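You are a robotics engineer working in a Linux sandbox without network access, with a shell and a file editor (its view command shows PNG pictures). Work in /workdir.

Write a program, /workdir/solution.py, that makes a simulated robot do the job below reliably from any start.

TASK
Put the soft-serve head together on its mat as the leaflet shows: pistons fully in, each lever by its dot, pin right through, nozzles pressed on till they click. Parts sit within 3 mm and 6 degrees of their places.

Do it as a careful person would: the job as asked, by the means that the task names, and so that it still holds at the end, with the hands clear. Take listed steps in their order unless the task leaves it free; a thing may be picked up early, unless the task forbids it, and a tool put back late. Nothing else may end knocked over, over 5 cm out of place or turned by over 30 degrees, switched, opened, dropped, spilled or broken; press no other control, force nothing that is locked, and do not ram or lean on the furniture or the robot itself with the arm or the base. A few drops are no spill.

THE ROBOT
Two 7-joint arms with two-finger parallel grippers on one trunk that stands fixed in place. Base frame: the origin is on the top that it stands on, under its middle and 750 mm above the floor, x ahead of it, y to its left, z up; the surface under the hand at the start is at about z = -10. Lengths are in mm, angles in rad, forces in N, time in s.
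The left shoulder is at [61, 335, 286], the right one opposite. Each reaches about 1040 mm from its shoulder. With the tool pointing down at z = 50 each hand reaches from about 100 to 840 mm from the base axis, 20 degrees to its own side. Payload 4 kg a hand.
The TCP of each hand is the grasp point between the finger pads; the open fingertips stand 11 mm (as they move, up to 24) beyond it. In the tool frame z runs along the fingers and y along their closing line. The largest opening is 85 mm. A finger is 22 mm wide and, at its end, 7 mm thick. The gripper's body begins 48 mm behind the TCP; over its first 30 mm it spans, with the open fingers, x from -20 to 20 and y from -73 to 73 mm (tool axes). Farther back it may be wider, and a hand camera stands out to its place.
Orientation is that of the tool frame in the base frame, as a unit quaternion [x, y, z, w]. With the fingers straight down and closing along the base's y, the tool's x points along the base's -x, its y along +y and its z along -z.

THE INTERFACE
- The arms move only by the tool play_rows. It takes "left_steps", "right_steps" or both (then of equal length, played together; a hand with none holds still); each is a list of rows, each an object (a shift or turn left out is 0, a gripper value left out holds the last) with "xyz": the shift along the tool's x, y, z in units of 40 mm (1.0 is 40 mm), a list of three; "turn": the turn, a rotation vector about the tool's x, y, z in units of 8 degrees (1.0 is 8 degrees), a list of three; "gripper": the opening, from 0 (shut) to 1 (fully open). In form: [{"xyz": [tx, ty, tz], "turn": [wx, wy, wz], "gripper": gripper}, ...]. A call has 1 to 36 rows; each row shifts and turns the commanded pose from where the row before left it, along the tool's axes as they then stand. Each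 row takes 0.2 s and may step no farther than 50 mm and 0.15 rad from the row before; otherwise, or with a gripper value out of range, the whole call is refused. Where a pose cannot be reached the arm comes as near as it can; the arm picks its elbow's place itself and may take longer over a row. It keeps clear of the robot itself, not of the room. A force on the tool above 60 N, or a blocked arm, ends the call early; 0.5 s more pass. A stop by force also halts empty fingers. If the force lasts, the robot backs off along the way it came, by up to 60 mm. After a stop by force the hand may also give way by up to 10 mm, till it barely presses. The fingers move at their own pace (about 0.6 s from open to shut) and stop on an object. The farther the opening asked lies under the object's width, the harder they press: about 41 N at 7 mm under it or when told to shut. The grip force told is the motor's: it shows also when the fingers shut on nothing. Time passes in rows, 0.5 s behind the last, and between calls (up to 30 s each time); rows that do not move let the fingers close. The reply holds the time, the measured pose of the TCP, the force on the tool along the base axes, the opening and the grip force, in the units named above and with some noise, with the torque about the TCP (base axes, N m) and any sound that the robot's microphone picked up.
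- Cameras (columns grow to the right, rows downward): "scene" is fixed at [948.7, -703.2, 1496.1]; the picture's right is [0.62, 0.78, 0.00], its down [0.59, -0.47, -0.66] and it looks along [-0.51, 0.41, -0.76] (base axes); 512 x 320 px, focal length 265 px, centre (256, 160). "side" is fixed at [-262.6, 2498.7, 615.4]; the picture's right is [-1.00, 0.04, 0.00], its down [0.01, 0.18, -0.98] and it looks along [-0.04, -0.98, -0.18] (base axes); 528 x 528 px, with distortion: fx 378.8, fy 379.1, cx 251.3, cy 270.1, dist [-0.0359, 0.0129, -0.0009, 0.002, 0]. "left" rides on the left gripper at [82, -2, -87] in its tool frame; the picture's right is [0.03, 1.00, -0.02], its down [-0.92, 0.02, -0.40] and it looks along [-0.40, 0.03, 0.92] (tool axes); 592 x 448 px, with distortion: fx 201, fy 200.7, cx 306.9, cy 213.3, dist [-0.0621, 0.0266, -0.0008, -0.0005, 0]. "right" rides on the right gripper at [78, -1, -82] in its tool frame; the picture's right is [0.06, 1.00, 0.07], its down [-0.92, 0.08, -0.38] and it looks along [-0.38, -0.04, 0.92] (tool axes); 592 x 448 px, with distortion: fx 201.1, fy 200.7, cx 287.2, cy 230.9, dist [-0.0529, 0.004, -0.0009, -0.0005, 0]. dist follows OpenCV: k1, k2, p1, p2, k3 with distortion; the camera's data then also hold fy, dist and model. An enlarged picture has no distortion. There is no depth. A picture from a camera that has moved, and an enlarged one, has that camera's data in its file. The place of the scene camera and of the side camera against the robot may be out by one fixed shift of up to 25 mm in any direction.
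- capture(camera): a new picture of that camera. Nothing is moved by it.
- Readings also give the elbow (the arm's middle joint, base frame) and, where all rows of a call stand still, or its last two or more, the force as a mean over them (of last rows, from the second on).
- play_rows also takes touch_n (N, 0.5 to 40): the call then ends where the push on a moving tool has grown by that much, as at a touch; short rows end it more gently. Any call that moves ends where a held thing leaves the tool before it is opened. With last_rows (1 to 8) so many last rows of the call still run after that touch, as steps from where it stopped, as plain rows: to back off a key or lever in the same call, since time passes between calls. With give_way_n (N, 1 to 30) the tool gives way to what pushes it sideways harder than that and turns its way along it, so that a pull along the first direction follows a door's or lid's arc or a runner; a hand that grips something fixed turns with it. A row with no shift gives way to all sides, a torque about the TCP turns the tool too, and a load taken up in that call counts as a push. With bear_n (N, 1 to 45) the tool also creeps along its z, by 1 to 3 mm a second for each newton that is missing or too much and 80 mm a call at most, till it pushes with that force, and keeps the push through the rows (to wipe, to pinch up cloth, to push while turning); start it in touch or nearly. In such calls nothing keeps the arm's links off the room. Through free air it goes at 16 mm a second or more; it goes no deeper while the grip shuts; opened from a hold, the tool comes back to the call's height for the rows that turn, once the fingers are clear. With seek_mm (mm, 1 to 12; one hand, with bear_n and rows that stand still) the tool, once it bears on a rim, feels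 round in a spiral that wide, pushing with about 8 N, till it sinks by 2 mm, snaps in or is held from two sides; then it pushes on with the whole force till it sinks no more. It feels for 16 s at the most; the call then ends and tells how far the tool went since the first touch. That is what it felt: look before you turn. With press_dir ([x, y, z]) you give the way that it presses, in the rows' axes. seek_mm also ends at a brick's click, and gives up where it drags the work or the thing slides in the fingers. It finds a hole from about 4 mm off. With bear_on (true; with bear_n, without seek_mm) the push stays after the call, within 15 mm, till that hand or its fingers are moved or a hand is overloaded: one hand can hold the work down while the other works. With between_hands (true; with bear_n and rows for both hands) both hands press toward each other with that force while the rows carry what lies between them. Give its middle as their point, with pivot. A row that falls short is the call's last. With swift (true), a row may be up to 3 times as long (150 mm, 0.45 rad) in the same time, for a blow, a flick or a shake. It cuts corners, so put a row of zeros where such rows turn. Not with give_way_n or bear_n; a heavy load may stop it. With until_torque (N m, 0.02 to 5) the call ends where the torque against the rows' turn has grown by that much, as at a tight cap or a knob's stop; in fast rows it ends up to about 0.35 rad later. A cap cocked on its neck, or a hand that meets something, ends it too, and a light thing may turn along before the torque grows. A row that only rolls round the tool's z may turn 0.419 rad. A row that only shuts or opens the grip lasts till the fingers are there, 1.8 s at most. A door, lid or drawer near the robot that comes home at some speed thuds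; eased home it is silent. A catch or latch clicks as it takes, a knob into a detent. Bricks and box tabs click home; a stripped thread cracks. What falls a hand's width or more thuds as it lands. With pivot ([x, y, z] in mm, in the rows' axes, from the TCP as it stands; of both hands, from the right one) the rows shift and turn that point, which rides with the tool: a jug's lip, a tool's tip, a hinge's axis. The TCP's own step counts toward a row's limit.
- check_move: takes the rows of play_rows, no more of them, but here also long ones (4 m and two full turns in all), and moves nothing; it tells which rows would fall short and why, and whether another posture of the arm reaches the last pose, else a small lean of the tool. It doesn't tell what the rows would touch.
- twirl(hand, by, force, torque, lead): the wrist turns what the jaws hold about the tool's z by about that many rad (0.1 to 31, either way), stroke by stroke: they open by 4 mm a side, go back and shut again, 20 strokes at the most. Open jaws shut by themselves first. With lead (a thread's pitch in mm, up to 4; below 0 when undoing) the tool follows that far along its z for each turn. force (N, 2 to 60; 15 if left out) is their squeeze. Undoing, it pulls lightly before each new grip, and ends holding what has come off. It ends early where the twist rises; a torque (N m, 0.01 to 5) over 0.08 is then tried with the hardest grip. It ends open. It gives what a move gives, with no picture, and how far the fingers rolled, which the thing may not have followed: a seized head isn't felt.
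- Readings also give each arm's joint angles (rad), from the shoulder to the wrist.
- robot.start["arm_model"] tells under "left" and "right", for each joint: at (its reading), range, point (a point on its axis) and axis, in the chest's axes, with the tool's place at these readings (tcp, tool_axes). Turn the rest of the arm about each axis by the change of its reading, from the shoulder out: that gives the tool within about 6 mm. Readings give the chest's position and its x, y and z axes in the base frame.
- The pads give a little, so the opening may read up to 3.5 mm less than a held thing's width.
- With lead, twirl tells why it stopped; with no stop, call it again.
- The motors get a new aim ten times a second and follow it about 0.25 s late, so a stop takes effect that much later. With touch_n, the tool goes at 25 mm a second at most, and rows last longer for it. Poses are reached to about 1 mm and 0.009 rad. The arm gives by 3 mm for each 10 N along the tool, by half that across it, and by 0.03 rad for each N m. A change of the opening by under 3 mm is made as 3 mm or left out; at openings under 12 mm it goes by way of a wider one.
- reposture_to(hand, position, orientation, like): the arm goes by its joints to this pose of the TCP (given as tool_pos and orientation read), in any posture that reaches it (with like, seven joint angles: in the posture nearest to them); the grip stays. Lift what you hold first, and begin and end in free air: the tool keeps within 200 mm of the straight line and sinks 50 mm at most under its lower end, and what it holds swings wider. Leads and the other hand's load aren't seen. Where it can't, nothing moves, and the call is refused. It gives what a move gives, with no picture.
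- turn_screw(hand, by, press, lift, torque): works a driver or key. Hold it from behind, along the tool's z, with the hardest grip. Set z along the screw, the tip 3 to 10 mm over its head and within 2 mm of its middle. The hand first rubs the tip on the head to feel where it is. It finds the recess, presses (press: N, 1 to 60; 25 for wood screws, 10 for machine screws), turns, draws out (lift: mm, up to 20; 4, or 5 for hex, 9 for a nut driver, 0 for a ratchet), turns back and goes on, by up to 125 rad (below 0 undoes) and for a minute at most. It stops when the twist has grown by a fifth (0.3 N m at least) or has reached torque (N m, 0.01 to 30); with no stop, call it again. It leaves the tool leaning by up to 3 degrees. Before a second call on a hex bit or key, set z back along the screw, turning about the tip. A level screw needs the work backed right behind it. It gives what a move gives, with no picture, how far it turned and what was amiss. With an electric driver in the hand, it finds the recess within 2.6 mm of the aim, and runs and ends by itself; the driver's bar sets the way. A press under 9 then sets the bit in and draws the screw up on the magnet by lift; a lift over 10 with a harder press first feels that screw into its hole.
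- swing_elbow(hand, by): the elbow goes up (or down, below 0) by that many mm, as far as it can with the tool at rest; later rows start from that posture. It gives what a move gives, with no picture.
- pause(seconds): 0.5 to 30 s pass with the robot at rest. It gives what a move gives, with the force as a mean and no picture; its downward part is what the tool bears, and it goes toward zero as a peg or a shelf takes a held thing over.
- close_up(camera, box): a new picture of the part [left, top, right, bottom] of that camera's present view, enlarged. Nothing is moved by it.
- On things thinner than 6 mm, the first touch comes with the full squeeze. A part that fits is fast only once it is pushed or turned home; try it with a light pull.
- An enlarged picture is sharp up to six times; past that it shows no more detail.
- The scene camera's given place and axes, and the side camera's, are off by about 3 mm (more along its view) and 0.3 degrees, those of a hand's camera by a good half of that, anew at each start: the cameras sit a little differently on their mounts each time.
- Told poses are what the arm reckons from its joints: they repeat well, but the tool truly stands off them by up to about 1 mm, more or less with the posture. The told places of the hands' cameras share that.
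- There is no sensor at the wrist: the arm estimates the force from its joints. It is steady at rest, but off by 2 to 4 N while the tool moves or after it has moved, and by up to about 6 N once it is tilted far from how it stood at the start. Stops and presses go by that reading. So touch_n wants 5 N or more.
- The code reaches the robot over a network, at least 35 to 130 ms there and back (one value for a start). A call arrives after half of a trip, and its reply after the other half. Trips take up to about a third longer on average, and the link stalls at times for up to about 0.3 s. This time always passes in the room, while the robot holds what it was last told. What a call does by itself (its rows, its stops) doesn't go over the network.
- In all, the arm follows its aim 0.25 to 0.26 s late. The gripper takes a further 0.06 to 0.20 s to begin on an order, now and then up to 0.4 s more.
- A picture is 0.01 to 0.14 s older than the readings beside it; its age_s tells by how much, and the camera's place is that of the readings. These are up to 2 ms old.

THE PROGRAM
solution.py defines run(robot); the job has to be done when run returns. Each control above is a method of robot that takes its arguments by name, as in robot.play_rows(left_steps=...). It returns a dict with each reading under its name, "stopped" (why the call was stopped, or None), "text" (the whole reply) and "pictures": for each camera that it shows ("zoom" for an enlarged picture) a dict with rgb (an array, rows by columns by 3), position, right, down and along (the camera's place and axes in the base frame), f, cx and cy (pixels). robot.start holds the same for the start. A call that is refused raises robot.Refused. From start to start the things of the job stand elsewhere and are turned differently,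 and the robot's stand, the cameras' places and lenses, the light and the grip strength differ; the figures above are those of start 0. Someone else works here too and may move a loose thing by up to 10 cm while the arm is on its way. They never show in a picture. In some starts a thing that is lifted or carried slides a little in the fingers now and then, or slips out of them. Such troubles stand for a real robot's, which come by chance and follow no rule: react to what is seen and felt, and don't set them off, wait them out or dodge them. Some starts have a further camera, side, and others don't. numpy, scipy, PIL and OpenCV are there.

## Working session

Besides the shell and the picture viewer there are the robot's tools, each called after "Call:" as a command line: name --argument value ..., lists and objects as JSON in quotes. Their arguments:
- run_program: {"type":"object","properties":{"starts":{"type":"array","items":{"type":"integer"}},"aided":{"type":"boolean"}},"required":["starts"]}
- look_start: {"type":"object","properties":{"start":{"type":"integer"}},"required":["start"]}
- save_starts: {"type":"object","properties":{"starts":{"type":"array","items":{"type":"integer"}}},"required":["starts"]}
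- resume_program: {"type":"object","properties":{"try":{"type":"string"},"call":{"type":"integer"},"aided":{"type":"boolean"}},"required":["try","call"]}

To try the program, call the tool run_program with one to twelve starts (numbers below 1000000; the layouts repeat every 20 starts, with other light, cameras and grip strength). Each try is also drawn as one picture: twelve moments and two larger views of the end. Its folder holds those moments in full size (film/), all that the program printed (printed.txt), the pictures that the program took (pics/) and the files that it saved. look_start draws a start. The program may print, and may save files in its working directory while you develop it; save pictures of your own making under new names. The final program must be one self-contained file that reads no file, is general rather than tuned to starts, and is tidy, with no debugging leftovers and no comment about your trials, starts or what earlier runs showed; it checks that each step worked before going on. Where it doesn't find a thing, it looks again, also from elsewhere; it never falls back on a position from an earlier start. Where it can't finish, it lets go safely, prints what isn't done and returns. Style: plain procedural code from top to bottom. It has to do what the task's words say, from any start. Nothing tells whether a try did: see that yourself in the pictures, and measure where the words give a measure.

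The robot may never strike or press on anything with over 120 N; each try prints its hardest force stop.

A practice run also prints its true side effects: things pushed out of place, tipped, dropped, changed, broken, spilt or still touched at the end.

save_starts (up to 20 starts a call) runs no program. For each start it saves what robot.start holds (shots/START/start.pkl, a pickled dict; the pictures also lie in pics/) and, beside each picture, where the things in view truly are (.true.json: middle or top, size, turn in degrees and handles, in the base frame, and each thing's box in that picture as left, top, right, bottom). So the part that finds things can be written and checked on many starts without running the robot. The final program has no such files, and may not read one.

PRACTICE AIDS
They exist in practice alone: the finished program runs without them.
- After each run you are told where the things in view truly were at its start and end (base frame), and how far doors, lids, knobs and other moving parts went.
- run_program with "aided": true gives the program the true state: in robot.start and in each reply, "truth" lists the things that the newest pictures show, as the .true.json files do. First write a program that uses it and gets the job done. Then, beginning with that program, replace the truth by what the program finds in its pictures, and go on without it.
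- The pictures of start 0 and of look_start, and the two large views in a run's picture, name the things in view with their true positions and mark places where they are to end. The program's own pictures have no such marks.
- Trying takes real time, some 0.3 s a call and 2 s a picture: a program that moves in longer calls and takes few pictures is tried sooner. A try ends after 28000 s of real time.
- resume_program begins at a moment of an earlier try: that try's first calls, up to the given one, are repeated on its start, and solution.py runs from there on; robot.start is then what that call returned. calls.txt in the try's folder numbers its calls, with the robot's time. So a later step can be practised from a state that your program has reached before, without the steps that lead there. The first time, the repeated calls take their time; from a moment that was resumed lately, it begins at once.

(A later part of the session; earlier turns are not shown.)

```bash
cd /workdir && cat src/10_geometry.py src/20_shapes.py src/30_vision.py
```

```text
"""Puts the soft-serve head together: pistons, nozzles, stoppers, levers and pin.

Things are found by fitting the edges of their shapes to the hand cameras' pictures.
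Lengths are in mm. A pose is a 4 x 4 matrix in the base frame.
"""
import collections
import functools
import itertools
from types import SimpleNamespace as Record

import cv2
import numpy as np
from scipy.spatial.transform import Rotation

X, Y, Z = np.eye(3)
DEG = np.pi / 180


# ---------------------------------------------------------------- poses

def norm(v):
    return np.linalg.norm(v, axis=-1)


def unit(v):
    v = np.asarray(v, float)
    return v / np.maximum(norm(v), 1e-9)[..., None]


def dot(a, b):
    return (a * b).sum(-1)


def turn(vector):
    return Rotation.from_rotvec(vector).as_matrix()


def turn_between(a, b):
    """Rotation vector, in base axes, that turns pose a like pose b."""
    return Rotation.from_matrix(b[:3, :3] @ a[:3, :3].T).as_rotvec()


def frame(origin=(0, 0, 0), axes=np.eye(3)):
    pose = np.eye(4)
    pose[:3, :3], pose[:3, 3] = axes, origin
    return pose


def axes_along(z, x):
    """Axes with the given z whose x lies as near as it can to the given one."""
    z = unit(z)
    y = np.cross(z, x)
    y = unit(y if norm(y) > 1e-6 else np.cross(z, np.roll(x, 1)))
    return np.stack([np.cross(y, z), y, z], 1)


def inverse(pose):
    return frame(-pose[:3, :3].T @ pose[:3, 3], pose[:3, :3].T)


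def apply(pose, points):
    return np.asarray(points, float) @ pose[:3, :3].T + pose[:3, 3]


def shifted(pose, shift):
    return frame(pose[:3, 3] + shift, pose[:3, :3])


def advanced(pose, distance):
    """The pose, or each of many, moved along its own z."""
    return pose @ frame(distance * Z)


def turned(pose, vector, pivot):
    return frame(pivot, turn(vector)) @ shifted(pose, -pivot)


def heading(angle):
    return np.array([np.cos(angle), np.sin(angle), 0.0])


# ---------------------------------------------------------------- shapes

def shape(edges=(), walls=(), hulls=(), skin=()):
    """A shape is known by samples.

    edges: place, direction and the normals of the two faces that meet there.
    walls: centre, axis, radius and taper of round surfaces.
    hulls: the planes of convex pieces.  skin: points all over it.
    """
    hulls = list(hulls)
    return Record(edges=np.reshape(edges, (-1, 12)), walls=np.reshape(walls, (-1, 8)),
                  hulls=hulls, skin=np.reshape(skin, (-1, 3)),
                  planes=np.vstack(hulls + [np.zeros((0, 4))]),
                  firsts=np.cumsum([0] + [len(hull) for hull in hulls])[:-1])


def join(pieces):
    return shape(np.vstack([p.edges for p in pieces]), np.vstack([p.walls for p in pieces]),
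                 [hull for p in pieces for hull in p.hulls], np.vstack([p.skin for p in pieces]))


def placed(form, pose, scale=1.0):
    """The shape scaled about its origin and then moved to a pose."""
    axes, origin = pose[:3, :3], pose[:3, 3]
    edges = (form.edges.reshape(-1, 3) @ axes.T).reshape(-1, 12)
    edges[:, :3] = scale * edges[:, :3] + origin
    walls = np.c_[apply(pose, scale * form.walls[:, :3]), form.walls[:, 3:6] @ axes.T,
                  scale * form.walls[:, 6], form.walls[:, 7]]
    hulls = [np.c_[h[:, :3] @ axes.T, scale * h[:, 3] + h[:, :3] @ axes.T @ origin]
             for h in form.hulls]
    return shape(edges, walls, hulls, apply(pose, scale * form.skin))


def fractions(length, spacing):
    count = max(1, int(length / spacing + 0.37))
    return (np.arange(count)[:, None] + 0.5) / count


def spokes(count):
    angles = 2 * np.pi * np.arange(count) / count
    return np.c_[np.cos(angles), np.sin(angles), np.zeros(count)]


def box(xs, ys, zs, spacing=2.5):
    spans = np.sort(np.array([xs, ys, zs], float), axis=1)
    sizes, axes = spans[:, 1] - spans[:, 0], np.eye(3)
    edges = []
    for (a, b, c), i, j in itertools.product([(0, 1, 2), (1, 2, 0), (2, 0, 1)], (0, 1), (0, 1)):
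        steps = spans[a, 0] + sizes[a] * fractions(sizes[a], spacing)
        points = steps * axes[a] + spans[b, i] * axes[b] + spans[c, j] * axes[c]
        rest = np.r_[axes[a], (2 * i - 1) * axes[b], (2 * j - 1) * axes[c]]
        edges.append(np.c_[points, np.tile(rest, (len(points), 1))])
    ticks = [np.linspace(*span, 2 + int(size / spacing / 1.5)) for span, size in zip(spans, sizes)]
    grid = np.stack(np.meshgrid(*ticks), -1).reshape(-1, 3)
    skin = grid[((grid == spans[:, 0]) | (grid == spans[:, 1])).any(1)]
    hull = np.c_[np.r_[-axes, axes], np.r_[-spans[:, 0], spans[:, 1]]]
    return shape(np.vstack(edges), hulls=[hull], skin=skin)


def circle(centre, normal, radius):
    """A dot or the mouth of a hole on a flat face."""
    out = spokes(20)
    up = np.tile(Z, (20, 1))
    flat = shape(np.c_[radius * out, np.cross(Z, out), up, up])
    return placed(flat, frame(centre, axes_along(normal, X)))


def lathe(profile, spacing=2.0):
    """A round body about z, from (z, radius) pairs with z rising."""
    profile = np.array(profile, float)
    closed = np.r_[[[profile[0, 0], 0]], profile, [[profile[-1, 0], 0]]]
    runs = unit(np.diff(closed, axis=0))
    out, sides = spokes(24), spokes(12)
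    edges, walls, hulls, skin = [], [], [], [closed[[0, -1], :1] * Z]
    for (z, radius), below, above in zip(profile, runs, runs[1:]):
        edges.append(np.c_[radius * out + z * Z, np.cross(Z, out),
                           below[0] * out - below[1] * Z, above[0] * out - above[1] * Z])
        skin.append(radius * out + z * Z)
    for (z0, r0), (z1, r1) in zip(profile, profile[1:]):
        if z1 > z0:
            taper = (r1 - r0) / (z1 - z0)
            for z in z0 + (z1 - z0) * fractions(z1 - z0, spacing)[:, 0]:
                walls.append([0, 0, z, 0, 0, 1, r0 + taper * (z - z0), taper])
            for z in z0 + (z1 - z0) * fractions(z1 - z0, 2 * spacing)[:, 0]:
                skin.append((r0 + taper * (z - z0)) * sides + z * Z)
            mantle = np.c_[sides - taper * Z, np.full(12, 0.98 * r0 - taper * z0)]
            hulls.append(np.r_[mantle / np.hypot(1, taper), [[0, 0, -1, -z0], [0, 0, 1, z1]]])
    return shape(np.vstack(edges), walls, hulls, np.vstack(skin))


def middle(form, pose):
    return apply(pose, (form.skin.min(0) + form.skin.max(0)) / 2)


def lowest(form, pose):
    return (form.skin @ pose[2, :3]).min() + pose[2, 3]


def distance_to(form, pose, points):
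    """How far points lie outside a shape, at least; below 0 they are inside."""
    heights = apply(inverse(pose), points) @ form.planes[:, :3].T - form.planes[:, 3]
    return np.maximum.reduceat(heights, form.firsts, axis=1).min(1)


def hides(form, pose, eye, points):
    """Which of the points the shape hides from the eye."""
    into = inverse(pose)
    normals, offsets = form.planes[:, :3], form.planes[:, 3] - 0.4
    near = apply(into, points) @ normals.T - offsets
    far = apply(into, eye) @ normals.T - offsets
    crossing = near / (near - far + 1e-9)
    enters = np.maximum.reduceat(np.where(near > far, crossing, 0), form.firsts, axis=1)
    leaves = np.minimum.reduceat(np.where(near > far, 1, crossing), form.firsts, axis=1)
    return ((np.maximum(enters, 0) < leaves) & (leaves < 1)).any(1)


def outline(form, pose, eye):
    """Places, directions and weights of a shape's edges as seen from the eye."""
    eye = apply(inverse(pose), eye)
    edges, walls = form.edges, form.walls
    view = unit(eye - edges[:, :3])
    first, second = dot(view, edges[:, 6:9]), dot(view, edges[:, 9:])
    flatness = dot(edges[:, 6:9], edges[:, 9:])
    crease = np.where(flatness > 0.999, first > 0.2, np.where(flatness < 0.5, 0.4, 0.1))
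    weights = np.where(np.minimum(first, second) > 0, crease, np.maximum(first, second) > 0)
    centre, axis, radius, taper = walls[:, :3], walls[:, 3:6], walls[:, 6:7], walls[:, 7:]
    height = dot(eye - centre, axis)[:, None]
    across = eye - centre - height * axis
    cosine = (radius + taper * height) / np.maximum(norm(across)[:, None], 1e-6)
    sine = np.sqrt(np.maximum(1 - cosine ** 2, 0))
    points, directions, weights = [edges[:, :3]], [edges[:, 3:6]], [weights]
    for side in (-1, 1):
        out = cosine * unit(across) + side * sine * np.cross(axis, unit(across))
        points.append(centre + radius * out)
        directions.append(axis + taper * out)
        weights.append(1.0 * (sine[:, 0] > 0.1))
    return (apply(pose, np.vstack(points)), np.vstack(directions) @ pose[:3, :3].T,
            np.concatenate(weights))


# ---------------------------------------------------------------- the things, at nominal size
# Block: x runs along the row of bores, y from the spouts to the bores' mouths, z up from its foot.
# Parts: z runs from the end that goes in first (a lever: from its hub's foot) to the outer end.

MAT, BOARD = 6, 9.5
STATIONS = (-52, 0, 52)
COLOURS = ("brown", "yellow", "pink")


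def block_shape():
    pieces = [box((-83, 83), (-36, 36), (0, 48), 3)]
    for side in (-1, 1):
        pieces.append(circle((26 * side, -15, 48), Z, 5.2))
        for inner, outer in ((6.6, 45.4), (58.6, 74.9)):
            pieces += [box((inner * side, outer * side), (18.2, 35.9), (48, 67.7)),
                       circle((inner * side, 28, 59), -side * X, 3.6),
                       circle((outer * side, 28, 59), side * X, 3.6)]
    spout = lathe([(0, 11), (10, 11), (12, 9)])
    for x in STATIONS:
        pieces += [circle((x, -12, 48.1), Z, 7.5), circle((x, 36, 24), Y, 11.5),
                   circle((x, -48, 24), -Y, 6.5),
                   placed(spout, frame((x, -36, 24), axes_along(-Y, X)))]
    return join(pieces)


def lever_shape():
    return join([box((-5.8, 5.8), (-11.9, 15.9), (0.1, 21.9)), box((-5.8, 5.8), (16, 25.8), (7, 18.9)),
                 box((-5.8, 5.8), (18, 26), (-13, 7)), box((-4, 4), (20, 24), (-17, -16)),
                 circle((5.8, 4, 11), X, 4.2), circle((-5.8, 4, 11), -X, 4.2),
                 lathe([(22, 4), (33, 4), (33, 6.8), (37, 8.5), (71.2, 8.5), (75, 6)])])


def piston_shape():
    body = lathe([(0, 8.5), (2.5, 11), (69.7, 11), (69.7, 6), (81.3, 6), (81.3, 11), (93, 11),
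                  (94, 10)], 3)
    return join([body] + [shape(lathe([(z - 0.5, 11), (z + 0.5, 11)]).edges) for z in (9, 56)])


def lever_board_shape():
    pieces = [box((-130, 130), (-110, 110), (0, 9.5), 3.5), box((-60, 60), (-95, -71), (9.5, 32))]
    for x in (-75, 0, 75):
        pieces += [box((x - 12, x + 12), (-28, -2), (9.5, 30)), box((x - 15, x + 15), (55, 75), (9.5, 13))]
        for side in (-1, 1):
            pieces += [box((x + 6.7 * side, x + 12 * side), (-28, -2), (30, 40)),
                       box((x + 15.5 * side, x + 19.5 * side), (55, 75), (9.5, 25))]
    return join(pieces)


def piston_board_shape():
    pieces = [box((-130, 130), (-100, 100), (0, 9.5), 3.5)]
    for x, y, side in itertools.product((-75, 0, 75), (-22, -66), (-1, 1)):
        pieces.append(box((x + 11.4 * side, x + 15.7 * side), (y - 4, y + 4), (9.5, 26)))
    for x, side in itertools.product((-50, 50), (-1, 1)):
        pieces.append(box((x - 4, x + 4), (72 + 3.5 * side, 72 + 9.6 * side), (9.5, 29.5)))
    return join(pieces)


def leaflet_shape():
    """The sheet, facing along x with the middle of its foot at the origin, and the room that its stand takes."""
    sheet = placed(box((-3, 0), (-210, 210), (0, 297), 10), frame(axes=turn(-27 * DEG * Y)))
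    return join([sheet, shape(skin=box((-190, -70), (-210, 210), (0, 130), 16).skin)])


SHAPES = {
    "block": block_shape(),
    "piston": piston_shape(),
    "nozzle": join([lathe([(0, 15), (18, 15), (23, 9)]), circle((0, 0, 0), -Z, 11.5)]),
    "stopper": lathe([(0, 3.6), (2, 4.75), (19.3, 4.75), (19.3, 8), (33.4, 8), (34.9, 6.5)], 1.2),
    "lever": lever_shape(),
    "pin": join([lathe([(0, 0.6), (6, 2.8)], 0.5), lathe([(6, 2.8), (154, 2.8)], 5),
                 lathe([(154, 8), (169, 8), (170, 7)], 1)]),
    "lever board": lever_board_shape(),
    "piston board": piston_board_shape(),
    "leaflet": leaflet_shape(),
}


def new_thing(kind, colour=None, scale=1.0, seat=None):
    """A thing of the job. Its pose is None while that isn't known.

    A part's seat is its place in the block's frame, and in_block its pose there once it is put in.
    """
    return Record(kind=kind, colour=colour, scale=scale, form=placed(SHAPES[kind], np.eye(4), scale),
                  pose=None, last_seen=np.array([570.0, 0, 0]), seat=seat, in_block=None,
                  home=False, clicked=False, presses=0, attempts=0, tried=[])


def resize(thing, scale):
    thing.scale, thing.form = scale, placed(SHAPES[thing.kind], np.eye(4), scale)


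def fingertip(gap):
    """How far the fingertips stand beyond the TCP at an opening."""
    return np.sqrt(57.15 ** 2 - (gap / 2 - 5.8) ** 2) - 32.6


def pads_shape():
    """The open fingers' pads in the tool frame, with only their straight, free edges."""
    pads = join([box((-11, 11), (42.6 * side, 50.1 * side), (-26.3, 11.2), 1.5) for side in (-1, 1)])
    x, y, z = pads.edges[:, :3].T
    pads.edges = pads.edges[((abs(x) < 6) | (z < 6)) & ((abs(y) < 50) | (z > 0))]
    return pads


PADS = pads_shape()
FULL_GAP = 85


@functools.cache
def gripper_shape(gap):
    half, tip = min(gap, FULL_GAP) / 2, fingertip(min(gap, FULL_GAP))
    pieces = [box((-20, 20), (-42, 42), (-95, -48), 8), lathe([(-230, 42), (-150, 39), (-92, 39)], 8),
              box((-55, -30), (-18, 18), (-122, -78), 8), box((62, 102), (-25, 25), (-120, -76), 8),
              box((30, 70), (-15, 15), (-128, -98), 8), box((30, 74), (-48, 48), (-165, -132), 8)]
    for side in (-1, 1):
        pieces += [box((-11, 11), (side * half, side * (half + 7.5)), (tip - 38, tip)),
                   box((-8, 8), (side * (half + 7), side * (half + 13.5)), (tip - 40, tip - 6), 4),
                   box((-14, 14), (side * half, side * (half + 16)), (tip - 60, tip - 37), 4),
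                   box((-14, 14), (side * (half + 14), side * (half + 34)), (-60, tip - 43), 4),
                   box((-20, 20), (side * 8, side * (half + 14)), (-80, tip - 58), 6),
                   box((-14, 14), (side * 40, side * (62 + 0.3 * half)), (-95, -38), 6)]
    return join(pieces)


# ---------------------------------------------------------------- pictures

def mounted(told, mount):
    """A camera's true pose, from the told one and its shift and turn on its mount."""
    return told @ frame(mount[:3], turn(mount[3:]))


def as_view(picture, mount=np.zeros(6), screens=()):
    """A picture with its camera's pose. Screens are (shape, pose) pairs that block the view."""
    axes = np.stack([picture["right"], picture["down"], picture["along"]], 1)
    told = frame(picture["position"], axes_along(axes[:, 2], axes[:, 0]))
    lens = np.array([[picture["f"], 0, picture["cx"] - 0.5],
                     [0, picture.get("fy", picture["f"]), picture["cy"] - 0.5], [0, 0, 1]])
    rgb = np.ascontiguousarray(picture["rgb"], np.uint8)
    if picture.get("dist") is not None:
        rgb = cv2.undistort(rgb, lens, np.array(picture["dist"], float))
    tone = cv2.GaussianBlur((rgb.astype(np.float32) / 255) ** 0.8, (0, 0), 0.9)
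    slopes = [cv2.Sobel(tone, cv2.CV_32F, *order, scale=0.125) for order in ((1, 0), (0, 1))]
    return Record(rgb=rgb, slopes=slopes, lens=lens, told=told, pose=mounted(told, mount),
                  screens=list(screens))


def project(view, points):
    local = apply(inverse(view.pose), points)
    return (local / np.maximum(local[..., 2:], 1.0)) @ view.lens[:2].T


def ray(view, pixels):
    pixels = np.asarray(pixels, float)
    flat = (pixels - view.lens[:2, 2]) / np.diag(view.lens)[:2]
    return unit(np.concatenate([flat, np.ones_like(flat[..., :1])], -1)) @ view.pose[:3, :3].T


def on_level(view, pixels, height):
    """Where the rays of pixels meet a level plane."""
    eye, rays = view.pose[:3, 3], ray(view, pixels)
    return eye + rays * (height - eye[2]) / np.minimum(rays[..., 2:], -1e-3)


def in_picture(view, pixels, border=3):
    size = np.array(view.rgb.shape[1::-1])
    return ((pixels > border) & (pixels < size - 1 - border)).all(-1)


def sample(image, pixels):
    pixels = np.asarray(pixels, np.float32)
    return cv2.remap(image, pixels[..., 0], pixels[..., 1], cv2.INTER_LINEAR)


def visible(view, points, screens):
    """Indices of the points that show in the view."""
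    keep = np.flatnonzero(in_picture(view, project(view, points)))
    for form, pose in list(screens) + view.screens:
        if len(keep) and form.hulls:
            keep = keep[~hides(form, pose, view.pose[:3, 3], points[keep])]
    return keep


def match_edges(view, form, pose, reach, screens=()):
    """Looks for the picture's edges within reach of those that the shape would show.

    Gives each edge point with the direction in which it was searched, how far off the
    picture's edge lies, how clear that is, and the size of a pixel there.
    """
    eye = view.pose[:3, 3]
    points, directions, weights = outline(form, pose, eye)
    index = np.flatnonzero(weights > 0)
    index = index[visible(view, points[index], [(form, pose), *screens])]
    if len(index) < 4:
        return None
    points, directions, weights = points[index], directions[index], weights[index]
    sideways = unit(np.cross(directions, points - eye))
    pixels = project(view, points)
    tangent = unit(project(view, points + 0.1 * directions) - pixels)
    normal = tangent[:, ::-1] * [-1, 1]
    pixel_size = 0.1 / dot(project(view, points + 0.1 * sideways) - pixels, normal)
    span = max(2.0, reach / np.median(np.abs(pixel_size)))
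    steps = np.arange(-int(span) - 2, int(span) + 3)
    track = pixels[:, None] + steps[:, None] * normal[:, None]
    along_u, along_v = (sample(slope, track) for slope in view.slopes)
    across = norm(along_u * normal[:, None, :1] + along_v * normal[:, None, 1:])
    askew = norm(along_u * tangent[:, None, :1] + along_v * tangent[:, None, 1:])
    before, here, after = across[:, :-2], across[:, 1:-1], across[:, 2:]
    strength = np.maximum(here - 2 * askew[:, 1:-1] - 0.003, 0) * (here >= before) * (here > after)
    best = (np.sqrt(strength) * np.exp(-0.7 * (steps[1:-1] / span) ** 2)).argmax(1)
    at = np.arange(len(points)), best
    fine = (after[at] - before[at]) / np.maximum(4 * here[at] - 2 * (before[at] + after[at]), 1e-6)
    return Record(index=index, points=points, sideways=sideways, weights=weights,
                  off=(steps[1:-1][best] + np.clip(fine, -0.5, 0.5)) * pixel_size,
                  clarity=strength[at] / (strength[at] + 0.012), pixel=np.abs(pixel_size))


def best_step(matches, slopes, reach, stiffness, rest=0.0):
    """Robust least squares: the change of the unknowns that brings the matched edges together."""
    step = np.zeros(len(stiffness))
    for _ in range(4):
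        left, right = np.diag(stiffness), np.multiply(stiffness, rest)
        for m, slope in zip(matches, slopes):
            misses = (m.off - slope @ step) / np.maximum(0.25 * reach, 0.6 * m.pixel)
            weighted = slope.T * m.weights * m.clarity / (0.04 + m.pixel ** 2) / (1 + misses ** 2)
            left, right = left + weighted @ slope, right + weighted @ m.off
        step = np.linalg.solve(left, right)
    return step


# How firmly a fit is held to its first guess, in shift and in turn.
FREE = (0.3, 0.3, 0.3, 300, 300, 300)
LEVEL = (0.3, 0.3, 0.3, 1e12, 1e12, 300)
CLOSE = (10, 10, 10, 8e3, 8e3, 8e3)
SHIFT_ONLY = (30, 30, 30, 1e12, 1e12, 1e12)
STANDING = (1, 1, 100, 1e12, 1e12, 300)


def fit_pose(views, form, pose, reaches, screens=(), hold=FREE):
    """Moves the shape till its edges lie on those in the views, looking ever less far for them."""
    total = np.zeros(6)
    for reach in reaches:
        matches = [m for view in views if (m := match_edges(view, form, pose, reach, screens))]
        centre = middle(form, pose)
        slopes = [np.c_[m.sideways, np.cross(m.points - centre, m.sideways)] for m in matches]
        step = best_step(matches, slopes, reach, hold, -total)
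        pose, total = shifted(turned(pose, step[3:], centre), step[:3]), total + step
    return pose


# Scores of ever better sightings. SURE is what it takes to count a part as seen.
FAINT, SURE, CLEAR, SHARP = 0.22, 0.3, 0.42, 0.52


def edge_score(views, form, pose, reach=0.7, screens=()):
    """The share of the shape's edges that the views confirm."""
    found, wanted = 0.0, 5.0
    for view in views:
        if m := match_edges(view, form, pose, reach, screens):
            near = np.exp(-0.5 * (m.off / np.maximum(0.7 * reach, m.pixel)) ** 2)
            found += (m.weights * m.clarity * near).sum()
            wanted += m.weights.sum()
    return found / wanted
```

```bash
cd /workdir && cat src/40_arms.py
```

```text
# ---------------------------------------------------------------- the arms' reach

HANDS = ("left", "right")
OTHER = {"left": "right", "right": "left"}
SIDE = {"left": 1, "right": -1}
UPPER_ARM, FOREARM, WRIST_TO_TCP = 420.8, 314.4, 309.5
LINK_RADIUS = 50


def shoulder(hand):
    return np.array([60, 330 * SIDE[hand], 285.8])


def joint_signs(hand):
    side = SIDE[hand]
    return np.array([-side, 1, side, 1, side, 1, side])


def forward(hand, joints):
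    """The tool's pose, the elbow and the wrist at these joint angles."""
    q = joints * joint_signs(hand)
    upper = turn(q[0] * Z) @ turn(q[1] * Y)
    fore = upper @ turn(q[2] * Z) @ turn(q[3] * Y)
    tool = fore @ turn(q[4] * Z) @ turn(q[5] * Y) @ turn((q[6] + np.pi) * Z)
    elbow = shoulder(hand) + UPPER_ARM * upper[:, 2]
    wrist = elbow + FOREARM * fore[:, 2]
    return frame(wrist + WRIST_TO_TCP * tool[:, 2], tool), elbow, wrist


def postures(hand, poses):
    """Joint angles with a raised elbow for each pose, and their strain; inf is out of reach."""
    swings = np.array([0, 0.3, -0.3, 0.6, -0.6])
    count = len(poses)
    poses, swing = np.repeat(poses, len(swings), 0), np.tile(swings, count)[:, None]
    to_wrist = poses[:, :3, 3] - WRIST_TO_TCP * poses[:, :3, 2] - shoulder(hand)
    length, line = norm(to_wrist)[:, None], unit(to_wrist)
    up = unit(Z - line * line[:, 2:])
    along = np.minimum((UPPER_ARM ** 2 - FOREARM ** 2 + length ** 2) / (2 * length), UPPER_ARM)
    out = np.cos(swing) * up + np.sin(swing) * np.cross(up, line)
    upper = along * line + np.sqrt(np.maximum(UPPER_ARM ** 2 - along ** 2, 0)) * out
    angles, chain = [], Rotation.identity(len(poses))
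    for link in (upper, to_wrist - upper, poses[:, :3, 2]):
        local = chain.inv().apply(unit(link))
        pair = np.c_[np.arctan2(local[:, 1], local[:, 0]), np.arccos(np.clip(local[:, 2], -1, 1))]
        angles.append(pair)
        chain = chain * Rotation.from_euler("ZY", pair)
    local = chain.inv().apply(-poses[:, :3, 0])
    q = np.c_[np.hstack(angles), np.arctan2(local[:, 1], local[:, 0])]
    room = np.c_[q[:, 3] - 0.33, 2.45 - q[:, 3], q[:, 5] - 0.2, 1.97 - q[:, 5],
                 2.7 - np.abs(q[:, [0, 2, 4]]), 2.85 - np.abs(q[:, 6]), 1.6 - q[:, 1]]
    strain = 2 * swing[:, 0] ** 2 + (np.maximum(1 - room / 0.35, 0) ** 2).sum(1)
    strain = np.where(room.min(1) > 0, strain, np.inf).reshape(count, -1)
    best = np.arange(count), strain.argmin(1)
    return q.reshape(count, -1, 7)[best] * joint_signs(hand), strain[best]


def arm_spine(hand, tool, elbow):
    """Points along the middle of the arm, from the shoulder to the gripper's body."""
    joints = [shoulder(hand), elbow, apply(tool, -WRIST_TO_TCP * Z), apply(tool, -170 * Z)]
    return np.vstack([np.linspace(a, b, 9) for a, b in zip(joints, joints[1:])])


def tool_axes(camera_side, lean=0.0, toward=X):
    """Fingers down with the camera to one side, then with the wrist leant toward a direction."""
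    return turn(lean * unit(np.cross(Z, toward))) @ axes_along(-Z, camera_side)


# ---------------------------------------------------------------- room to move

def tool_pose(cell, hand):
    return frame(cell.reading[hand + "_tool_pos"],
                 Rotation.from_quat(cell.reading[hand + "_orientation"]).as_matrix())


def finger_gap(cell, hand):
    return cell.reading[hand + "_finger_gap"]


def force_on(cell, hand):
    return np.array(cell.reading[hand + "_wrist_force"])


def joint_angles(cell, hand):
    return np.array(cell.reading[hand + "_joint angles"])


def joint_travel(cell, hand, joints):
    return np.abs(joints - joint_angles(cell, hand)).max(-1)


def gripper(cell, hand):
    """The hand's shape and pose as they are now."""
    return gripper_shape(round(finger_gap(cell, hand))), tool_pose(cell, hand)


def known(cell, but=()):
    return [t for t in cell.things if t.pose is not None and not any(t is b for b in but)]


def surroundings(cell, but=(), hand=None, near=None):
    """Points on the known things, or those near a pose, and for a hand on the other hand."""
    bodies = [(t.form, t.pose) for t in known(cell, but)]
    if hand:
        bodies.append(gripper(cell, OTHER[hand]))
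    points = np.vstack([apply(pose, form.skin) for form, pose in bodies] + [np.zeros((0, 3))])
    return points if near is None else points[norm(points - near[:3, 3]) < 400]


def clearance(cell, form, pose, points, enough, floor=True):
    """The room that a shape has from the points and the table, counted up to enough."""
    room = min(enough, lowest(form, pose) - cell.table) if floor else enough
    local = apply(inverse(pose), points)
    near = ((local > form.skin.min(0) - enough) & (local < form.skin.max(0) + enough)).all(1)
    return min(room, distance_to(form, pose, points[near]).min()) if near.any() else room


def arm_clearance(cell, hand, tool, joints, other_spine=None, leaflet=True):
    """The room that the arm's links have from the leaflet and from the other arm."""
    spine = arm_spine(hand, tool, forward(hand, joints)[1])
    room = np.inf
    if other_spine is not None:
        room = norm(spine[:, None] - other_spine).min() - 2 * LINK_RADIUS
    if leaflet and cell.leaflet.pose is not None:
        sheet = apply(cell.leaflet.pose, cell.leaflet.form.skin[::3])
        room = min(room, norm(spine[:, None] - sheet).min() - LINK_RADIUS)
    return room


def arm_fits(cell, hand, tool, other_tool=None):
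    """Whether the arm reaches a pose clear of the leaflet, and of the other arm with its tool so placed."""
    (joints,), (strain,) = postures(hand, [tool])
    other_spine = None
    if other_tool is not None:
        elbow = forward(OTHER[hand], postures(OTHER[hand], [other_tool])[0][0])[1]
        other_spine = arm_spine(OTHER[hand], other_tool, elbow)
    return np.isfinite(strain) and arm_clearance(cell, hand, tool, joints, other_spine) > 20


def spine_now(cell, hand):
    return arm_spine(hand, tool_pose(cell, hand), np.array(cell.reading[hand + "_elbow"]))


def spare_room(cell, hand, tool, joints, points):
    """The room that arm, hand and load would have in a posture, counted up to 30."""
    room = min(clearance(cell, gripper(cell, hand)[0], tool, points, 30),
               arm_clearance(cell, hand, tool, joints, spine_now(cell, OTHER[hand])))
    if held := cell.held[hand]:
        room = min(room, clearance(cell, held.form, tool @ held.in_hand, points, 30))
    return room


def way_is_free(cell, hand, corners, points, margin):
    """Whether a way through these joint angles keeps clear, by the whole margin away from its ends."""
    ends = np.array([tool_pose(cell, hand)[:3, 3], forward(hand, corners[-1])[0][:3, 3]])
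    error = ends[0] - forward(hand, corners[0])[0][:3, 3]
    for leg, (first, last) in enumerate(zip(corners, corners[1:])):
        swept = np.abs((last - first) * [3, 3, 3, 2, 1.5, 1.5, 0.6]).max()
        for share in np.linspace(0, 1, 3 + int(swept / 0.1))[1:]:
            joints = first + share * (last - first)
            pose = shifted(forward(hand, joints)[0], error * (1 - share) * (leg == 0))
            wanted = margin * min(1, 0.1 + 0.01 * norm(ends - pose[:3, 3]).min())
            if spare_room(cell, hand, pose, joints, points) < wanted:
                return False
    return True


def ways_out(hand, joints):
    """The corners, none or one, by which a posture may be left: ever higher, backward or outward."""
    tool, lift = forward(hand, joints)[0], np.array([0, -1, 0, 0.3, 0, 0.3, 0])
    others, strain = postures(hand, [shifted(tool, 110 * way) for way in (Z, -tool[:3, 2], SIDE[hand] * Y)])
    return [[]] + [[joints + by * lift] for by in (0.12, 0.25, 0.45)] + [[q] for q in others[np.isfinite(strain)]]


# ---------------------------------------------------------------- moving

class Setback(Exception):
    """A step didn't work out; it may be tried again."""


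def note(cell, reply, goals):
    """Keeps a move's readings and the poses now commanded. A held part goes along, unless it has slipped out."""
    cell.reading = reply
    cell.clicks += "click" in reply["text"] or "snap" in reply["text"]
    arrived = not reply["stopped"] and all(
        norm(tool_pose(cell, hand)[:3, 3] - goal[:3, 3]) < 6 + 1.2 * norm(force_on(cell, hand))
        for hand, goal in goals.items())
    cell.aim.update(goals if arrived else {hand: tool_pose(cell, hand) for hand in goals})
    for holder, part in cell.held.items():
        if part:
            part.pose = tool_pose(cell, holder) @ part.in_hand
            if finger_gap(cell, holder) < 0.3 * part.width:
                cell.held[holder] = None
                raise lose(part, "slipped out of the fingers")
    return arrived


def glide_together(cell, goals, speed, **stops):
    """Moves the tools straight to their poses. Tells if they got there."""
    starts = dict(cell.aim)
    ways = {hand: inverse(starts[hand]) @ goal for hand, goal in goals.items()}
    ways = {hand: (way[:3, 3], turn_between(np.eye(4), way)) for hand, way in ways.items()}
    count = min(36, 1 + int(max(max(norm(shift) / (0.2 * speed), norm(twist) / 0.1) for shift, twist in ways.values())))
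    rows = {hand + "_steps": [{"xyz": (shift @ turn(twist * i / count) / count / 40).tolist(),
                               "turn": (twist / count / (8 * DEG)).tolist()} for i in range(count)]
            for hand, (shift, twist) in ways.items()}
    arrived = note(cell, cell.robot.play_rows(**rows, **stops), goals)
    if "on the row's line" in cell.reading["text"]:
        for hand, (shift, twist) in ways.items():
            share = (inverse(starts[hand]) @ tool_pose(cell, hand))[:3, 3] @ shift / (shift @ shift + 1e-9)
            cell.aim[hand] = starts[hand] @ frame(share * shift, turn(np.clip(share, 0, 1) * twist))
    return arrived


def glide(cell, hand, goal, speed=120, **stops):
    return glide_together(cell, {hand: goal}, speed, **stops)


def set_gap(cell, hand, gap):
    rows = [{"gripper": float(np.clip(gap / FULL_GAP, 0, 1))}]
    note(cell, cell.robot.play_rows(**{hand + "_steps": rows}), {})


def swing_to(cell, hand, joints):
    """Moves the arm by its joints, in shorter legs where a long one is refused. Tells if it got there."""
    pose = forward(hand, joints)[0]
    try:
        return note(cell, cell.robot.reposture_to(
            hand=hand, position=pose[:3, 3].tolist(), like=joints.tolist(),
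            orientation=Rotation.from_matrix(pose[:3, :3]).as_quat().tolist()), {hand: pose})
    except cell.robot.Refused:
        halfway = (joint_angles(cell, hand) + joints) / 2
        return (joint_travel(cell, hand, joints) > 0.4
                and swing_to(cell, hand, halfway) and swing_to(cell, hand, joints))


def travel(cell, hand, goal, margins=(30, 10)):
    """Brings the tool to a pose in free air, going round what is in the way. Tells if it did."""
    start, ((end,), (strain,)) = joint_angles(cell, hand), postures(hand, [goal])
    points = surroundings(cell, [cell.held[hand]], hand)
    if np.isinf(strain) or spare_room(cell, hand, goal, end, points) < 3:
        return False
    pairs = itertools.product(enumerate(ways_out(hand, start)), enumerate(ways_out(hand, end)))
    ways = [first + last + [end] for (i, first), (j, last) in sorted(pairs, key=lambda pair: pair[0][0] + pair[1][0])]
    for margin, way in itertools.product(margins, ways):
        if way_is_free(cell, hand, [start] + way, points, margin):
            return all(swing_to(cell, hand, corner) for corner in way)
    return False


# ---------------------------------------------------------------- looking

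def camera_in_tool(start, hand):
    tool = frame(start[hand + "_tool_pos"],
                 Rotation.from_quat(start[hand + "_orientation"]).as_matrix())
    return inverse(tool) @ as_view(start["pictures"][hand]).told


def hand_view(cell, hand, picture):
    view = as_view(picture, cell.mount[hand], [gripper(cell, h) for h in HANDS])
    view.hand, view.tool = hand, tool_pose(cell, hand)
    return view


def look(cell, hand):
    return hand_view(cell, hand, cell.robot.capture(camera=hand)["pictures"][hand])


def look_at(cell, hand, points, margin=8):
    """An enlarged view that just holds the points."""
    lens = cell.robot.start["pictures"][hand]
    size = np.array(lens["rgb"].shape[1::-1])
    local = apply(inverse(tool_pose(cell, hand) @ cell.camera[hand]), np.reshape(points, (-1, 3)))
    local = np.vstack([local + margin * step for step in (X, -X, Y, -Y)])
    flat = np.clip(local[:, :2] / np.maximum(local[:, 2:], 20), -1.5, 1.5)
    squared = dot(flat, flat)[:, None]
    k1, k2 = lens.get("dist", (0, 0))[:2]
    pixels = lens["f"] * flat * (1 + k1 * squared + k2 * squared ** 2) + [lens["cx"], lens["cy"]]
    low, high = np.clip([pixels.min(0), pixels.max(0)], 0, size)
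    half = size * np.clip(((high - low) / size).max(), 0.17, 0.9) / 2
    centre = np.clip((low + high) / 2, half, size - half)
    corners = np.round(np.r_[centre - half, centre + half]).astype(int).tolist()
    return hand_view(cell, hand, cell.robot.close_up(camera=hand, box=corners)["pictures"]["zoom"])


def slope_up(azimuth, elevation):
    return np.cos(elevation * DEG) * heading(azimuth * DEG) + np.sin(elevation * DEG) * Z


def watch(cell, hand, target, side, distance, camera_side=np.zeros(3)):
    """Brings the hand's camera to see the target from about that side. Tells if it did."""
    sides = [unit(side)] + [slope_up(a, e) for e in (35, 50, 65, 80) for a in range(0, 360, 30)]
    sight = cell.camera[hand] @ frame(axes=axes_along([0, -0.2, 1], X))
    rolls = np.array([frame(axes=turn(a * DEG * Z)) @ inverse(sight) for a in range(0, 360, 30)])
    poses, costs = [], []
    for toward, farther in itertools.product(sides, (1, 1.35, 1.8)):
        tools = frame(target + farther * distance * toward, axes_along(-toward, X)) @ rolls
        poses.append(tools)
        costs.append(3 * norm(toward - unit(side)) + 1.5 * farther - tools[:, :3, 0] @ camera_side)
    poses = np.vstack(poses)
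    joints, strain = postures(hand, poses)
    costs = np.concatenate(costs) + strain + 0.3 * joint_travel(cell, hand, joints)
    points = surroundings(cell, [cell.held[hand]], hand)
    roomy = (poses[i] for i in np.argsort(costs)[:np.isfinite(costs).sum()]
             if spare_room(cell, hand, poses[i], joints[i], points) > 25
             and clearance(cell, gripper_shape(FULL_GAP), poses[i], points, 10) >= 10)
    if not any(travel(cell, hand, pose, [30]) for pose in itertools.islice(roomy, 20)):
        return False
    if not cell.held[hand] and finger_gap(cell, hand) < 60:
        set_gap(cell, hand, FULL_GAP)
    return True
```

```bash
cd /workdir && cat src/50_finding.py
```

```text
# ---------------------------------------------------------------- colours
# A tint is log(red / green), log(blue / green) and log brightness, against the table top.

TINTS = {
    "brown": ((0.47, -0.35, -0.70), (0.20, 0.35, 0.35)),
    "yellow": ((0.06, -0.90, 0.10), (0.15, 0.38, 0.35)),
    "pink": ((0.55, 0.13, 0.00), (0.22, 0.22, 0.35)),
    "blue": ((-0.50, 0.55, -0.30), (0.28, 0.25, 0.40)),
    "black": ((0.04, -0.06, -1.10), (0.16, 0.17, 0.55)),
    "green": ((-0.33, -0.14, -0.25), (0.12, 0.15, 0.45)),
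    "white": ((-0.02, -0.05, 0.60), (0.13, 0.15, 0.28)),
    "steel": ((0.02, -0.18, 0.00), (0.22, 0.30, 0.70)),
    "grey": ((0.00, 0.00, -0.05), (0.12, 0.12, 0.40)),
    "mat": ((-0.04, -0.09, -0.85), (0.12, 0.14, 0.35)),
}


def tint_of(rgb):
    mix = np.float32([[1, 0, 1 / 3], [-1, -1, 1 / 3], [0, 1, 1 / 3]])
    return np.log(rgb.astype(np.float32) + 4) @ mix


def level_grid(centre, radius, spacing, height):
    ticks = np.arange(-radius, radius + 1, spacing)
    xs, ys = np.meshgrid(centre[0] + ticks, centre[1] + ticks)
    return np.stack([xs, ys, np.full(xs.shape, float(height))], -1)


def look_round(cell, hand):
    """A whole view, with the table top's tint and a mask of where the hands don't block it."""
    view = look(cell, hand)
    rows, columns = view.rgb.shape[:2]
    pixels = np.stack(np.meshgrid(np.arange(4, columns, 8), np.arange(4, rows, 8)), -1)
    free = np.zeros(pixels.shape[:2], np.uint8)
    free.flat[visible(view, view.pose[:3, 3] + 900 * ray(view, pixels).reshape(-1, 3), [])] = 1
    free = cv2.resize(free, (columns, rows)) * (view.rgb.max(2) > 0)
    view.free = cv2.erode(free, np.ones((5, 5))).astype(np.float32)
    spots = project(view, level_grid((600, 0), 560, 28, cell.table)[:, 10:-10])
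    tints = tint_of(sample(view.rgb, spots))[sample(view.free, spots) > 0.9]
    usual = np.float32([0.08, -0.07, 4.95])
    crowd = np.exp(-0.5 * norm((tints[:, None] - tints) / (0.04, 0.04, 0.2)) ** 2).sum(1)
    crowd *= np.exp(-0.5 * norm((tints - usual) / (0.15, 0.15, 0.4)) ** 2)
    view.grey = tints[crowd.argmax()] if len(tints) else usual
    return view


def likeness(view, rgb, colour):
    centre, spread = np.float32(TINTS[colour])
    return np.exp(-0.5 * norm((tint_of(rgb) - view.grey - centre) / spread) ** 2)


# ---------------------------------------------------------------- finding the big things

def rectangle(half_x, half_y, z):
    along = np.linspace(-1, 1, 7)[:-1]
    side = np.c_[along, np.ones(6)]
    corners = np.vstack([side, -side, side[:, ::-1] * [1, -1], side[:, ::-1] * [-1, 1]])
    return np.c_[corners * [half_x, half_y], np.full(24, z)]


SHEET = frame(axes=turn(-27 * DEG * Y)) @ frame(148 * Z, axes_along(X, Y))
PATCHES = {
    "block": [(rectangle(72, 30, 52), "white", 1), (rectangle(104, 88, 0) + 10 * Y, "mat", 1)],
    "lever board": [(rectangle(118, 98, 9), "green", 1), (rectangle(145, 125, 0), "green", -1)],
    "piston board": [(rectangle(118, 88, 9), "green", 1), (rectangle(145, 115, 0), "green", -1)],
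    "leaflet": [(apply(SHEET, rectangle(195, 133, 0)), "white", 1.5),
                (apply(SHEET, rectangle(226, 164, 0)), "white", -1)],
}


def level_guesses(cell, thing, views, around, radius):
    """Poses on the table at which the views show the thing's colours, the likeliest first."""
    places = level_grid(around, radius, 16, cell.table).reshape(-1, 3)
    turns = [turn(angle * DEG * Z) for angle in range(0, 360, 10)]
    scores = np.zeros((len(turns), len(places)))
    for view, (points, colour, weight) in itertools.product(views, PATCHES[thing.kind]):
        evidence = cv2.blur((likeness(view, view.rgb, colour) - 0.35) * view.free, (3, 3))
        local = np.float32(apply(inverse(view.pose), places) @ view.lens.T)
        for score, axes in zip(scores, turns):
            offsets = thing.scale * points @ axes.T @ view.pose[:3, :3] @ view.lens.T
            rays = local[:, None] + np.float32(offsets)
            score += weight * sample(evidence, rays[..., :2] / np.maximum(rays[..., 2:], 1)).mean(1)
    best = scores.max(1)
    peaks = np.flatnonzero((best >= np.roll(best, 1)) & (best >= np.roll(best, -1)))
    return [frame(places[scores[i].argmax()], turns[i])
            for i in peaks[np.argsort(-best[peaks])][:4] if best[i] >= best.max() - 0.3 * abs(best.max())]


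def find_level(cell, thing, views, around, radius):
    """Finds a big thing that stands level on the table. Tells if it did."""
    guesses = [thing.pose]
    if thing.pose is None:
        guesses = [shifted(guess, shift) for guess in level_guesses(cell, thing, views, around, radius)
                   for shift in level_grid((0, 0), 12, 12, 0).reshape(-1, 3)]
    pose = best_fit(views, thing.form, guesses, 11, 16, hold=STANDING if cell.parts else LEVEL)
    if edge_score(views, thing.form, pose, 2) > (0.3 if thing is cell.leaflet else 0.15):
        thing.pose = pose
    return thing.pose is not None


def calibrate(cell, pad_views, block_views):
    """Fits how the cameras sit on the hands, and the block's pose and size, to views of the
    hands' own open pads and of the block.

    The unknowns: each camera's shift and turn on its mount, the block's shift, turn and
    growth, and a small shift of each view for what the arm doesn't know of its own place.
    """
    block = cell.block
    stiffness = np.r_[[25, 25, 8, 3e6, 3e6, 3e6] * 2, [0.1] * 5, [250] * 3 * len(block_views)]
    total = np.r_[cell.mount["left"], cell.mount["right"], np.zeros(len(stiffness) - 12)]
    for reach in (3.5, 3, 2.5, 2, 1.5, 1, 0.7, 0.7):
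        targets = [(view, block.form, block.pose) for view in block_views]
        targets += [(view, PADS, view.tool) for view in pad_views]
        matches, slopes = [], []
        for i, (view, form, pose) in enumerate(targets):
            if m := match_edges(view, form, pose, reach):
                slope = np.zeros((len(m.off), len(total)))
                first, axes = 6 * HANDS.index(view.hand), view.pose[:3, :3]
                swings = np.cross(m.points - view.pose[:3, 3], m.sideways)
                slope[:, first:first + 6] = -np.c_[m.sideways @ axes, swings @ axes]
                if i < len(block_views):
                    arms = m.points - pose[:3, 3]
                    slope[:, 12:17] = np.c_[m.sideways, np.cross(arms, m.sideways) @ Z, dot(arms, m.sideways)]
                    slope[:, 17 + 3 * i:20 + 3 * i] = -m.sideways
                matches.append(m)
                slopes.append(slope)
        step = best_step(matches, slopes, reach, stiffness, -total)
        total += step
        if block_views:
            block.pose = shifted(turned(block.pose, step[15] * Z, block.pose[:3, 3]), step[12:15])
            resize(block, block.scale * (1 + step[16]))
        cell.mount = dict(zip(HANDS, total[:12].reshape(2, 6)))
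        slacks = list(total[17:].reshape(-1, 3)) + [0] * len(pad_views)
        for view, slack in zip(block_views + pad_views, slacks):
            view.pose = shifted(mounted(view.told, cell.mount[view.hand]), slack)


def along_rays(pose, place, views, slides):
    """The pose slid along each view's line of sight to a place."""
    return [shifted(pose, slide * unit(view.pose[:3, 3] - place)) for view in views for slide in slides]


def size_block(cell, views):
    """Gives the roughly placed block the size and pose that suit the views best."""
    block, fits = cell.block, []
    guesses = along_rays(block.pose, middle(block.form, block.pose), views[:2], range(-48, 49, 4))
    for scale in np.arange(0.91, 1.1, 0.03):
        resize(block, scale)
        pose = best_fit(views, block.form, guesses, 7, 3, hold=LEVEL)
        fits.append((edge_score(views, block.form, pose, 1.5), scale, pose))
    _, scale, block.pose = max(fits, key=lambda fit: fit[0])
    resize(block, scale)


# ---------------------------------------------------------------- finding the parts

BLOBS = {  # length and width of a part's coloured stretch, and the height of its middle on the part
    "piston": (90, 20, 46), "nozzle": (26, 24, 11), "stopper": (20, 14, 23),
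    "lever": (38, 16, 54), "pin": (166, 7, 87),
}
JOLTS = np.random.default_rng(0).normal(size=(40, 6))


def bar(length, width, angle, size):
    """A mask of a turned rectangle, on a grid of 2 mm."""
    local = level_grid((0, 0), size, 2, 0) @ turn(angle * Z)
    inside = np.clip(((length / 2, width / 2) - np.abs(local[..., :2])) / 2 + 0.5, 0, 1)
    return np.float32(inside.prod(-1))


def blobs(cell, view, part, around, radius):
    """Places and headings, just over the table, where the view shows something like the part."""
    length, width, _ = part.scale * np.array(BLOBS[part.kind])
    unclaimed = view.free.copy()
    for thing in known(cell):
        share = 0 if thing.colour == part.colour else {"block": 0.5, "leaflet": 0.2}.get(thing.kind, 1)
        pixels = project(view, apply(thing.pose, thing.form.skin))
        pixels = pixels[in_picture(view, pixels, -300)]
        if share < 1 and len(pixels):
            cover = cv2.fillConvexPoly(np.ones_like(unclaimed), cv2.convexHull(np.int32(pixels)), share)
            unclaimed *= cv2.erode(cover, np.ones((3, 3)))
    grid = level_grid(around, radius, 2, cell.table + 20)
    pixels = project(view, grid)
    plan = sample(view.rgb, pixels)
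    ground = cv2.medianBlur(plan, 2 * int(width) + 5)
    oddness = norm(tint_of(plan) - tint_of(ground)) ** 2
    alike = likeness(view, plan, part.colour)
    rivals = sum(likeness(view, plan, colour) for colour in COLOURS if colour != part.colour)
    evidence = alike ** 2 / (alike + rivals + 0.01) * oddness / (oddness + 0.015) * sample(unclaimed, pixels)
    evidence *= np.minimum(1, 3 * sum(likeness(view, ground, colour) for colour in {"grey", "green", "mat", "white"} - {part.colour}))
    evidence *= 1 - 0.5 * likeness(view, ground, part.colour)
    angles = np.linspace(0, np.pi, int(6 + 2.5 * length / width), endpoint=False)
    size = 2 * int((length + width) / 4 + 8)
    responses = []
    for angle in angles:
        core = bar(length, width, angle, size)
        rim = bar(length + 16, width + 16, angle, size) - bar(length + 4, width + 4, angle, size)
        ends = bar(length + 26, width, angle, size) - bar(length + 8, width, angle, size)
        responses.append(cv2.filter2D(evidence, -1, core / core.sum() - rim / rim.sum() - 0.6 * ends / ends.sum()))
    response, which = np.max(responses, 0), np.argmax(responses, 0)
    floor = max(0.08, 0.35 * response.max())
    while response.max() > floor:
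        at = np.unravel_index(response.argmax(), response.shape)
        yield grid[at], heading(angles[which[at]])
        local = np.abs((grid - grid[at]) @ turn(angles[which[at]] * Z))
        response[(local[..., 0] < 0.9 * length) & (local[..., 1] < width + 4)] = 0


def meeting(first, second):
    """Where the rays of two sightings come nearest, and how near."""
    eyes = [sighting.view.pose[:3, 3] for sighting in (first, second)]
    runs = np.linalg.lstsq(np.c_[first.ray, -second.ray], eyes[1] - eyes[0])[0]
    one, other = eyes[0] + runs[0] * first.ray, eyes[1] + runs[1] * second.ray
    return (one + other) / 2, norm(one - other)


def rolls_of(part, step):
    return [turn(roll * DEG * Z) for roll in range(0, 360, step if part.kind == "lever" else 360)]


def part_guesses(part, centre, sightings):
    """The ways in which a part may lie with its coloured stretch at the centre."""
    length, width, height = part.scale * np.array(BLOBS[part.kind])
    if length > 2 * width:
        axes = [Z] + [turn(angle * DEG * unit(np.cross(s.along, s.ray))) @ s.along
                      for s in sightings for angle in range(0, 360, 15)]
    else:
        axes = [Z, -Z] + [slope_up(a, e) for e in range(-60, 61, 20) for a in range(0, 360, 15 + abs(e) // 4)]
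    return [frame(centre, axes_along(axis, Z) @ roll) @ frame(-height * Z)
            for axis in axes for roll in rolls_of(part, 30)]


def look_alikes(part, pose, views):
    """Poses that might be mistaken for this one: slid, rolled, end for end, askew or nearer."""
    height = part.scale * BLOBS[part.kind][2]
    slides = np.arange(-2 - height // 15, 3 + height // 15) * 2.5
    changes = [frame(slide * Z, flip @ roll) for flip in (np.eye(3), turn(np.pi * X))
               for roll in rolls_of(part, 20) for slide in (slides if part.kind != "lever" else [0])]
    changes += [frame(2.5 * jolt[:3], turn(jolt[3:] * 3.5 / height)) for jolt in JOLTS]
    return ([pose @ frame(height * Z) @ change @ frame(-height * Z) for change in changes]
            + along_rays(pose, apply(pose, height * Z), views, range(-15, 16, 3)))


def best_fit(views, form, poses, reach, count, screens=(), hold=FREE):
    """Fits ever fewer of the guessed poses ever more closely. Gives the best one."""
    for keep, shares in ((count, (1, 0.8)), (count // 3 + 1, (0.6, 0.45)), (count // 8 + 1, (0.3, 0.2))):
        poses = sorted(poses, key=lambda pose: -edge_score(views, form, pose, reach * shares[0]))
        poses = [fit_pose(views, form, pose, reach * np.array(shares), screens * (keep < 9), hold)
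                 for pose in poses[:keep]]
    return max(poses, key=lambda pose: edge_score(views, form, pose, 0.18 * reach))


def screens_near(cell, place, but=()):
    return [(t.form, t.pose) for t in known(cell, but) if distance_to(t.form, t.pose, [place])[0] < 90]


def may_be(cell, part, first, second):
    """Whether two sightings meet over the table, at a place where no such part is known yet."""
    centre, miss = meeting(first, second)
    return (miss < 9 + BLOBS[part.kind][0] / 15 and norm(first.ray - second.ray) > 0.2
            and -8 < centre[2] - cell.table < 140
            and all(distance_to(t.form, t.pose, [centre])[0] > 2 for t in known(cell) if t.kind == part.kind))


def recognise(cell, part, sightings):
    """Gives the part its pose if two sightings show it."""
    centre = meeting(*sightings)[0]
    views, screens = [s.view for s in sightings], screens_near(cell, centre)
    pose = best_fit(views, part.form, part_guesses(part, centre, sightings), 5, 48, screens)
    for reach in (4, 3):
        pose = best_fit(views, part.form, look_alikes(part, pose, views), reach, 16, screens)
    refits = [fit_pose([view], part.form, pose, (1.5, 1), hold=SHIFT_ONLY) for view in views]
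    score = min(edge_score([view], part.form, refit, 0.8, screens) for view, refit in zip(views, refits))
    if score > SURE and lowest(part.form, pose) > cell.table - 6:
        part.pose = pose


def missing(things):
    return [thing for thing in things if thing.pose is None]


def spot(cell, hand, wide, parts, around, earlier):
    """Looks closely at whatever may be one of these like parts, and pairs it with earlier sightings."""
    margin = 1.25 * norm(parts[0].form.skin - BLOBS[parts[0].kind][2] * Z).max() + 6
    sightings = []
    for place, along in itertools.islice(blobs(cell, wide, parts[0], around, 330), len(parts) + 6):
        new = Record(ray=unit(place - wide.pose[:3, 3]), along=along, view=wide)
        partners = [old for old in earlier if may_be(cell, parts[0], old, new)]
        if missing(parts) and (partners or len(sightings) < len(parts) + 2):
            new.view = look_at(cell, hand, place, margin)
            sightings.append(new)
            for old in sorted(partners, key=lambda old: meeting(old, new)[1])[:2]:
                if missing(parts) and may_be(cell, parts[0], old, new):
                    recognise(cell, missing(parts)[0], (old, new))
    earlier += sightings


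VIEWPOINTS = [(-80, 66, 320), (100, 68, 320), (180, 62, 270), (0, 74, 250), (-130, 48, 250), (130, 48, 250)]


def search(cell, things, around, viewpoints=VIEWPOINTS):
    """Looks at a place on the table from one side after another till the things are found."""
    hand = max(HANDS, key=lambda hand: (cell.held[hand] is None, around[1] * SIDE[hand]))
    around, wides, sightings = np.r_[around[:2], cell.table], [], collections.defaultdict(list)
    for azimuth, elevation, distance in viewpoints:
        if missing(things) and watch(cell, hand, around, slope_up(azimuth * SIDE[hand], elevation), distance):
            wides.append(look_round(cell, hand))
            for thing in things:
                if thing.kind in PATCHES:
                    find_level(cell, thing, wides, around, 170)
            for colour in dict.fromkeys(thing.colour for thing in missing(things) if thing.colour):
                parts = [thing for thing in missing(things) if thing.colour == colour]
                spot(cell, hand, wides[-1], parts, around, sightings[colour])
```

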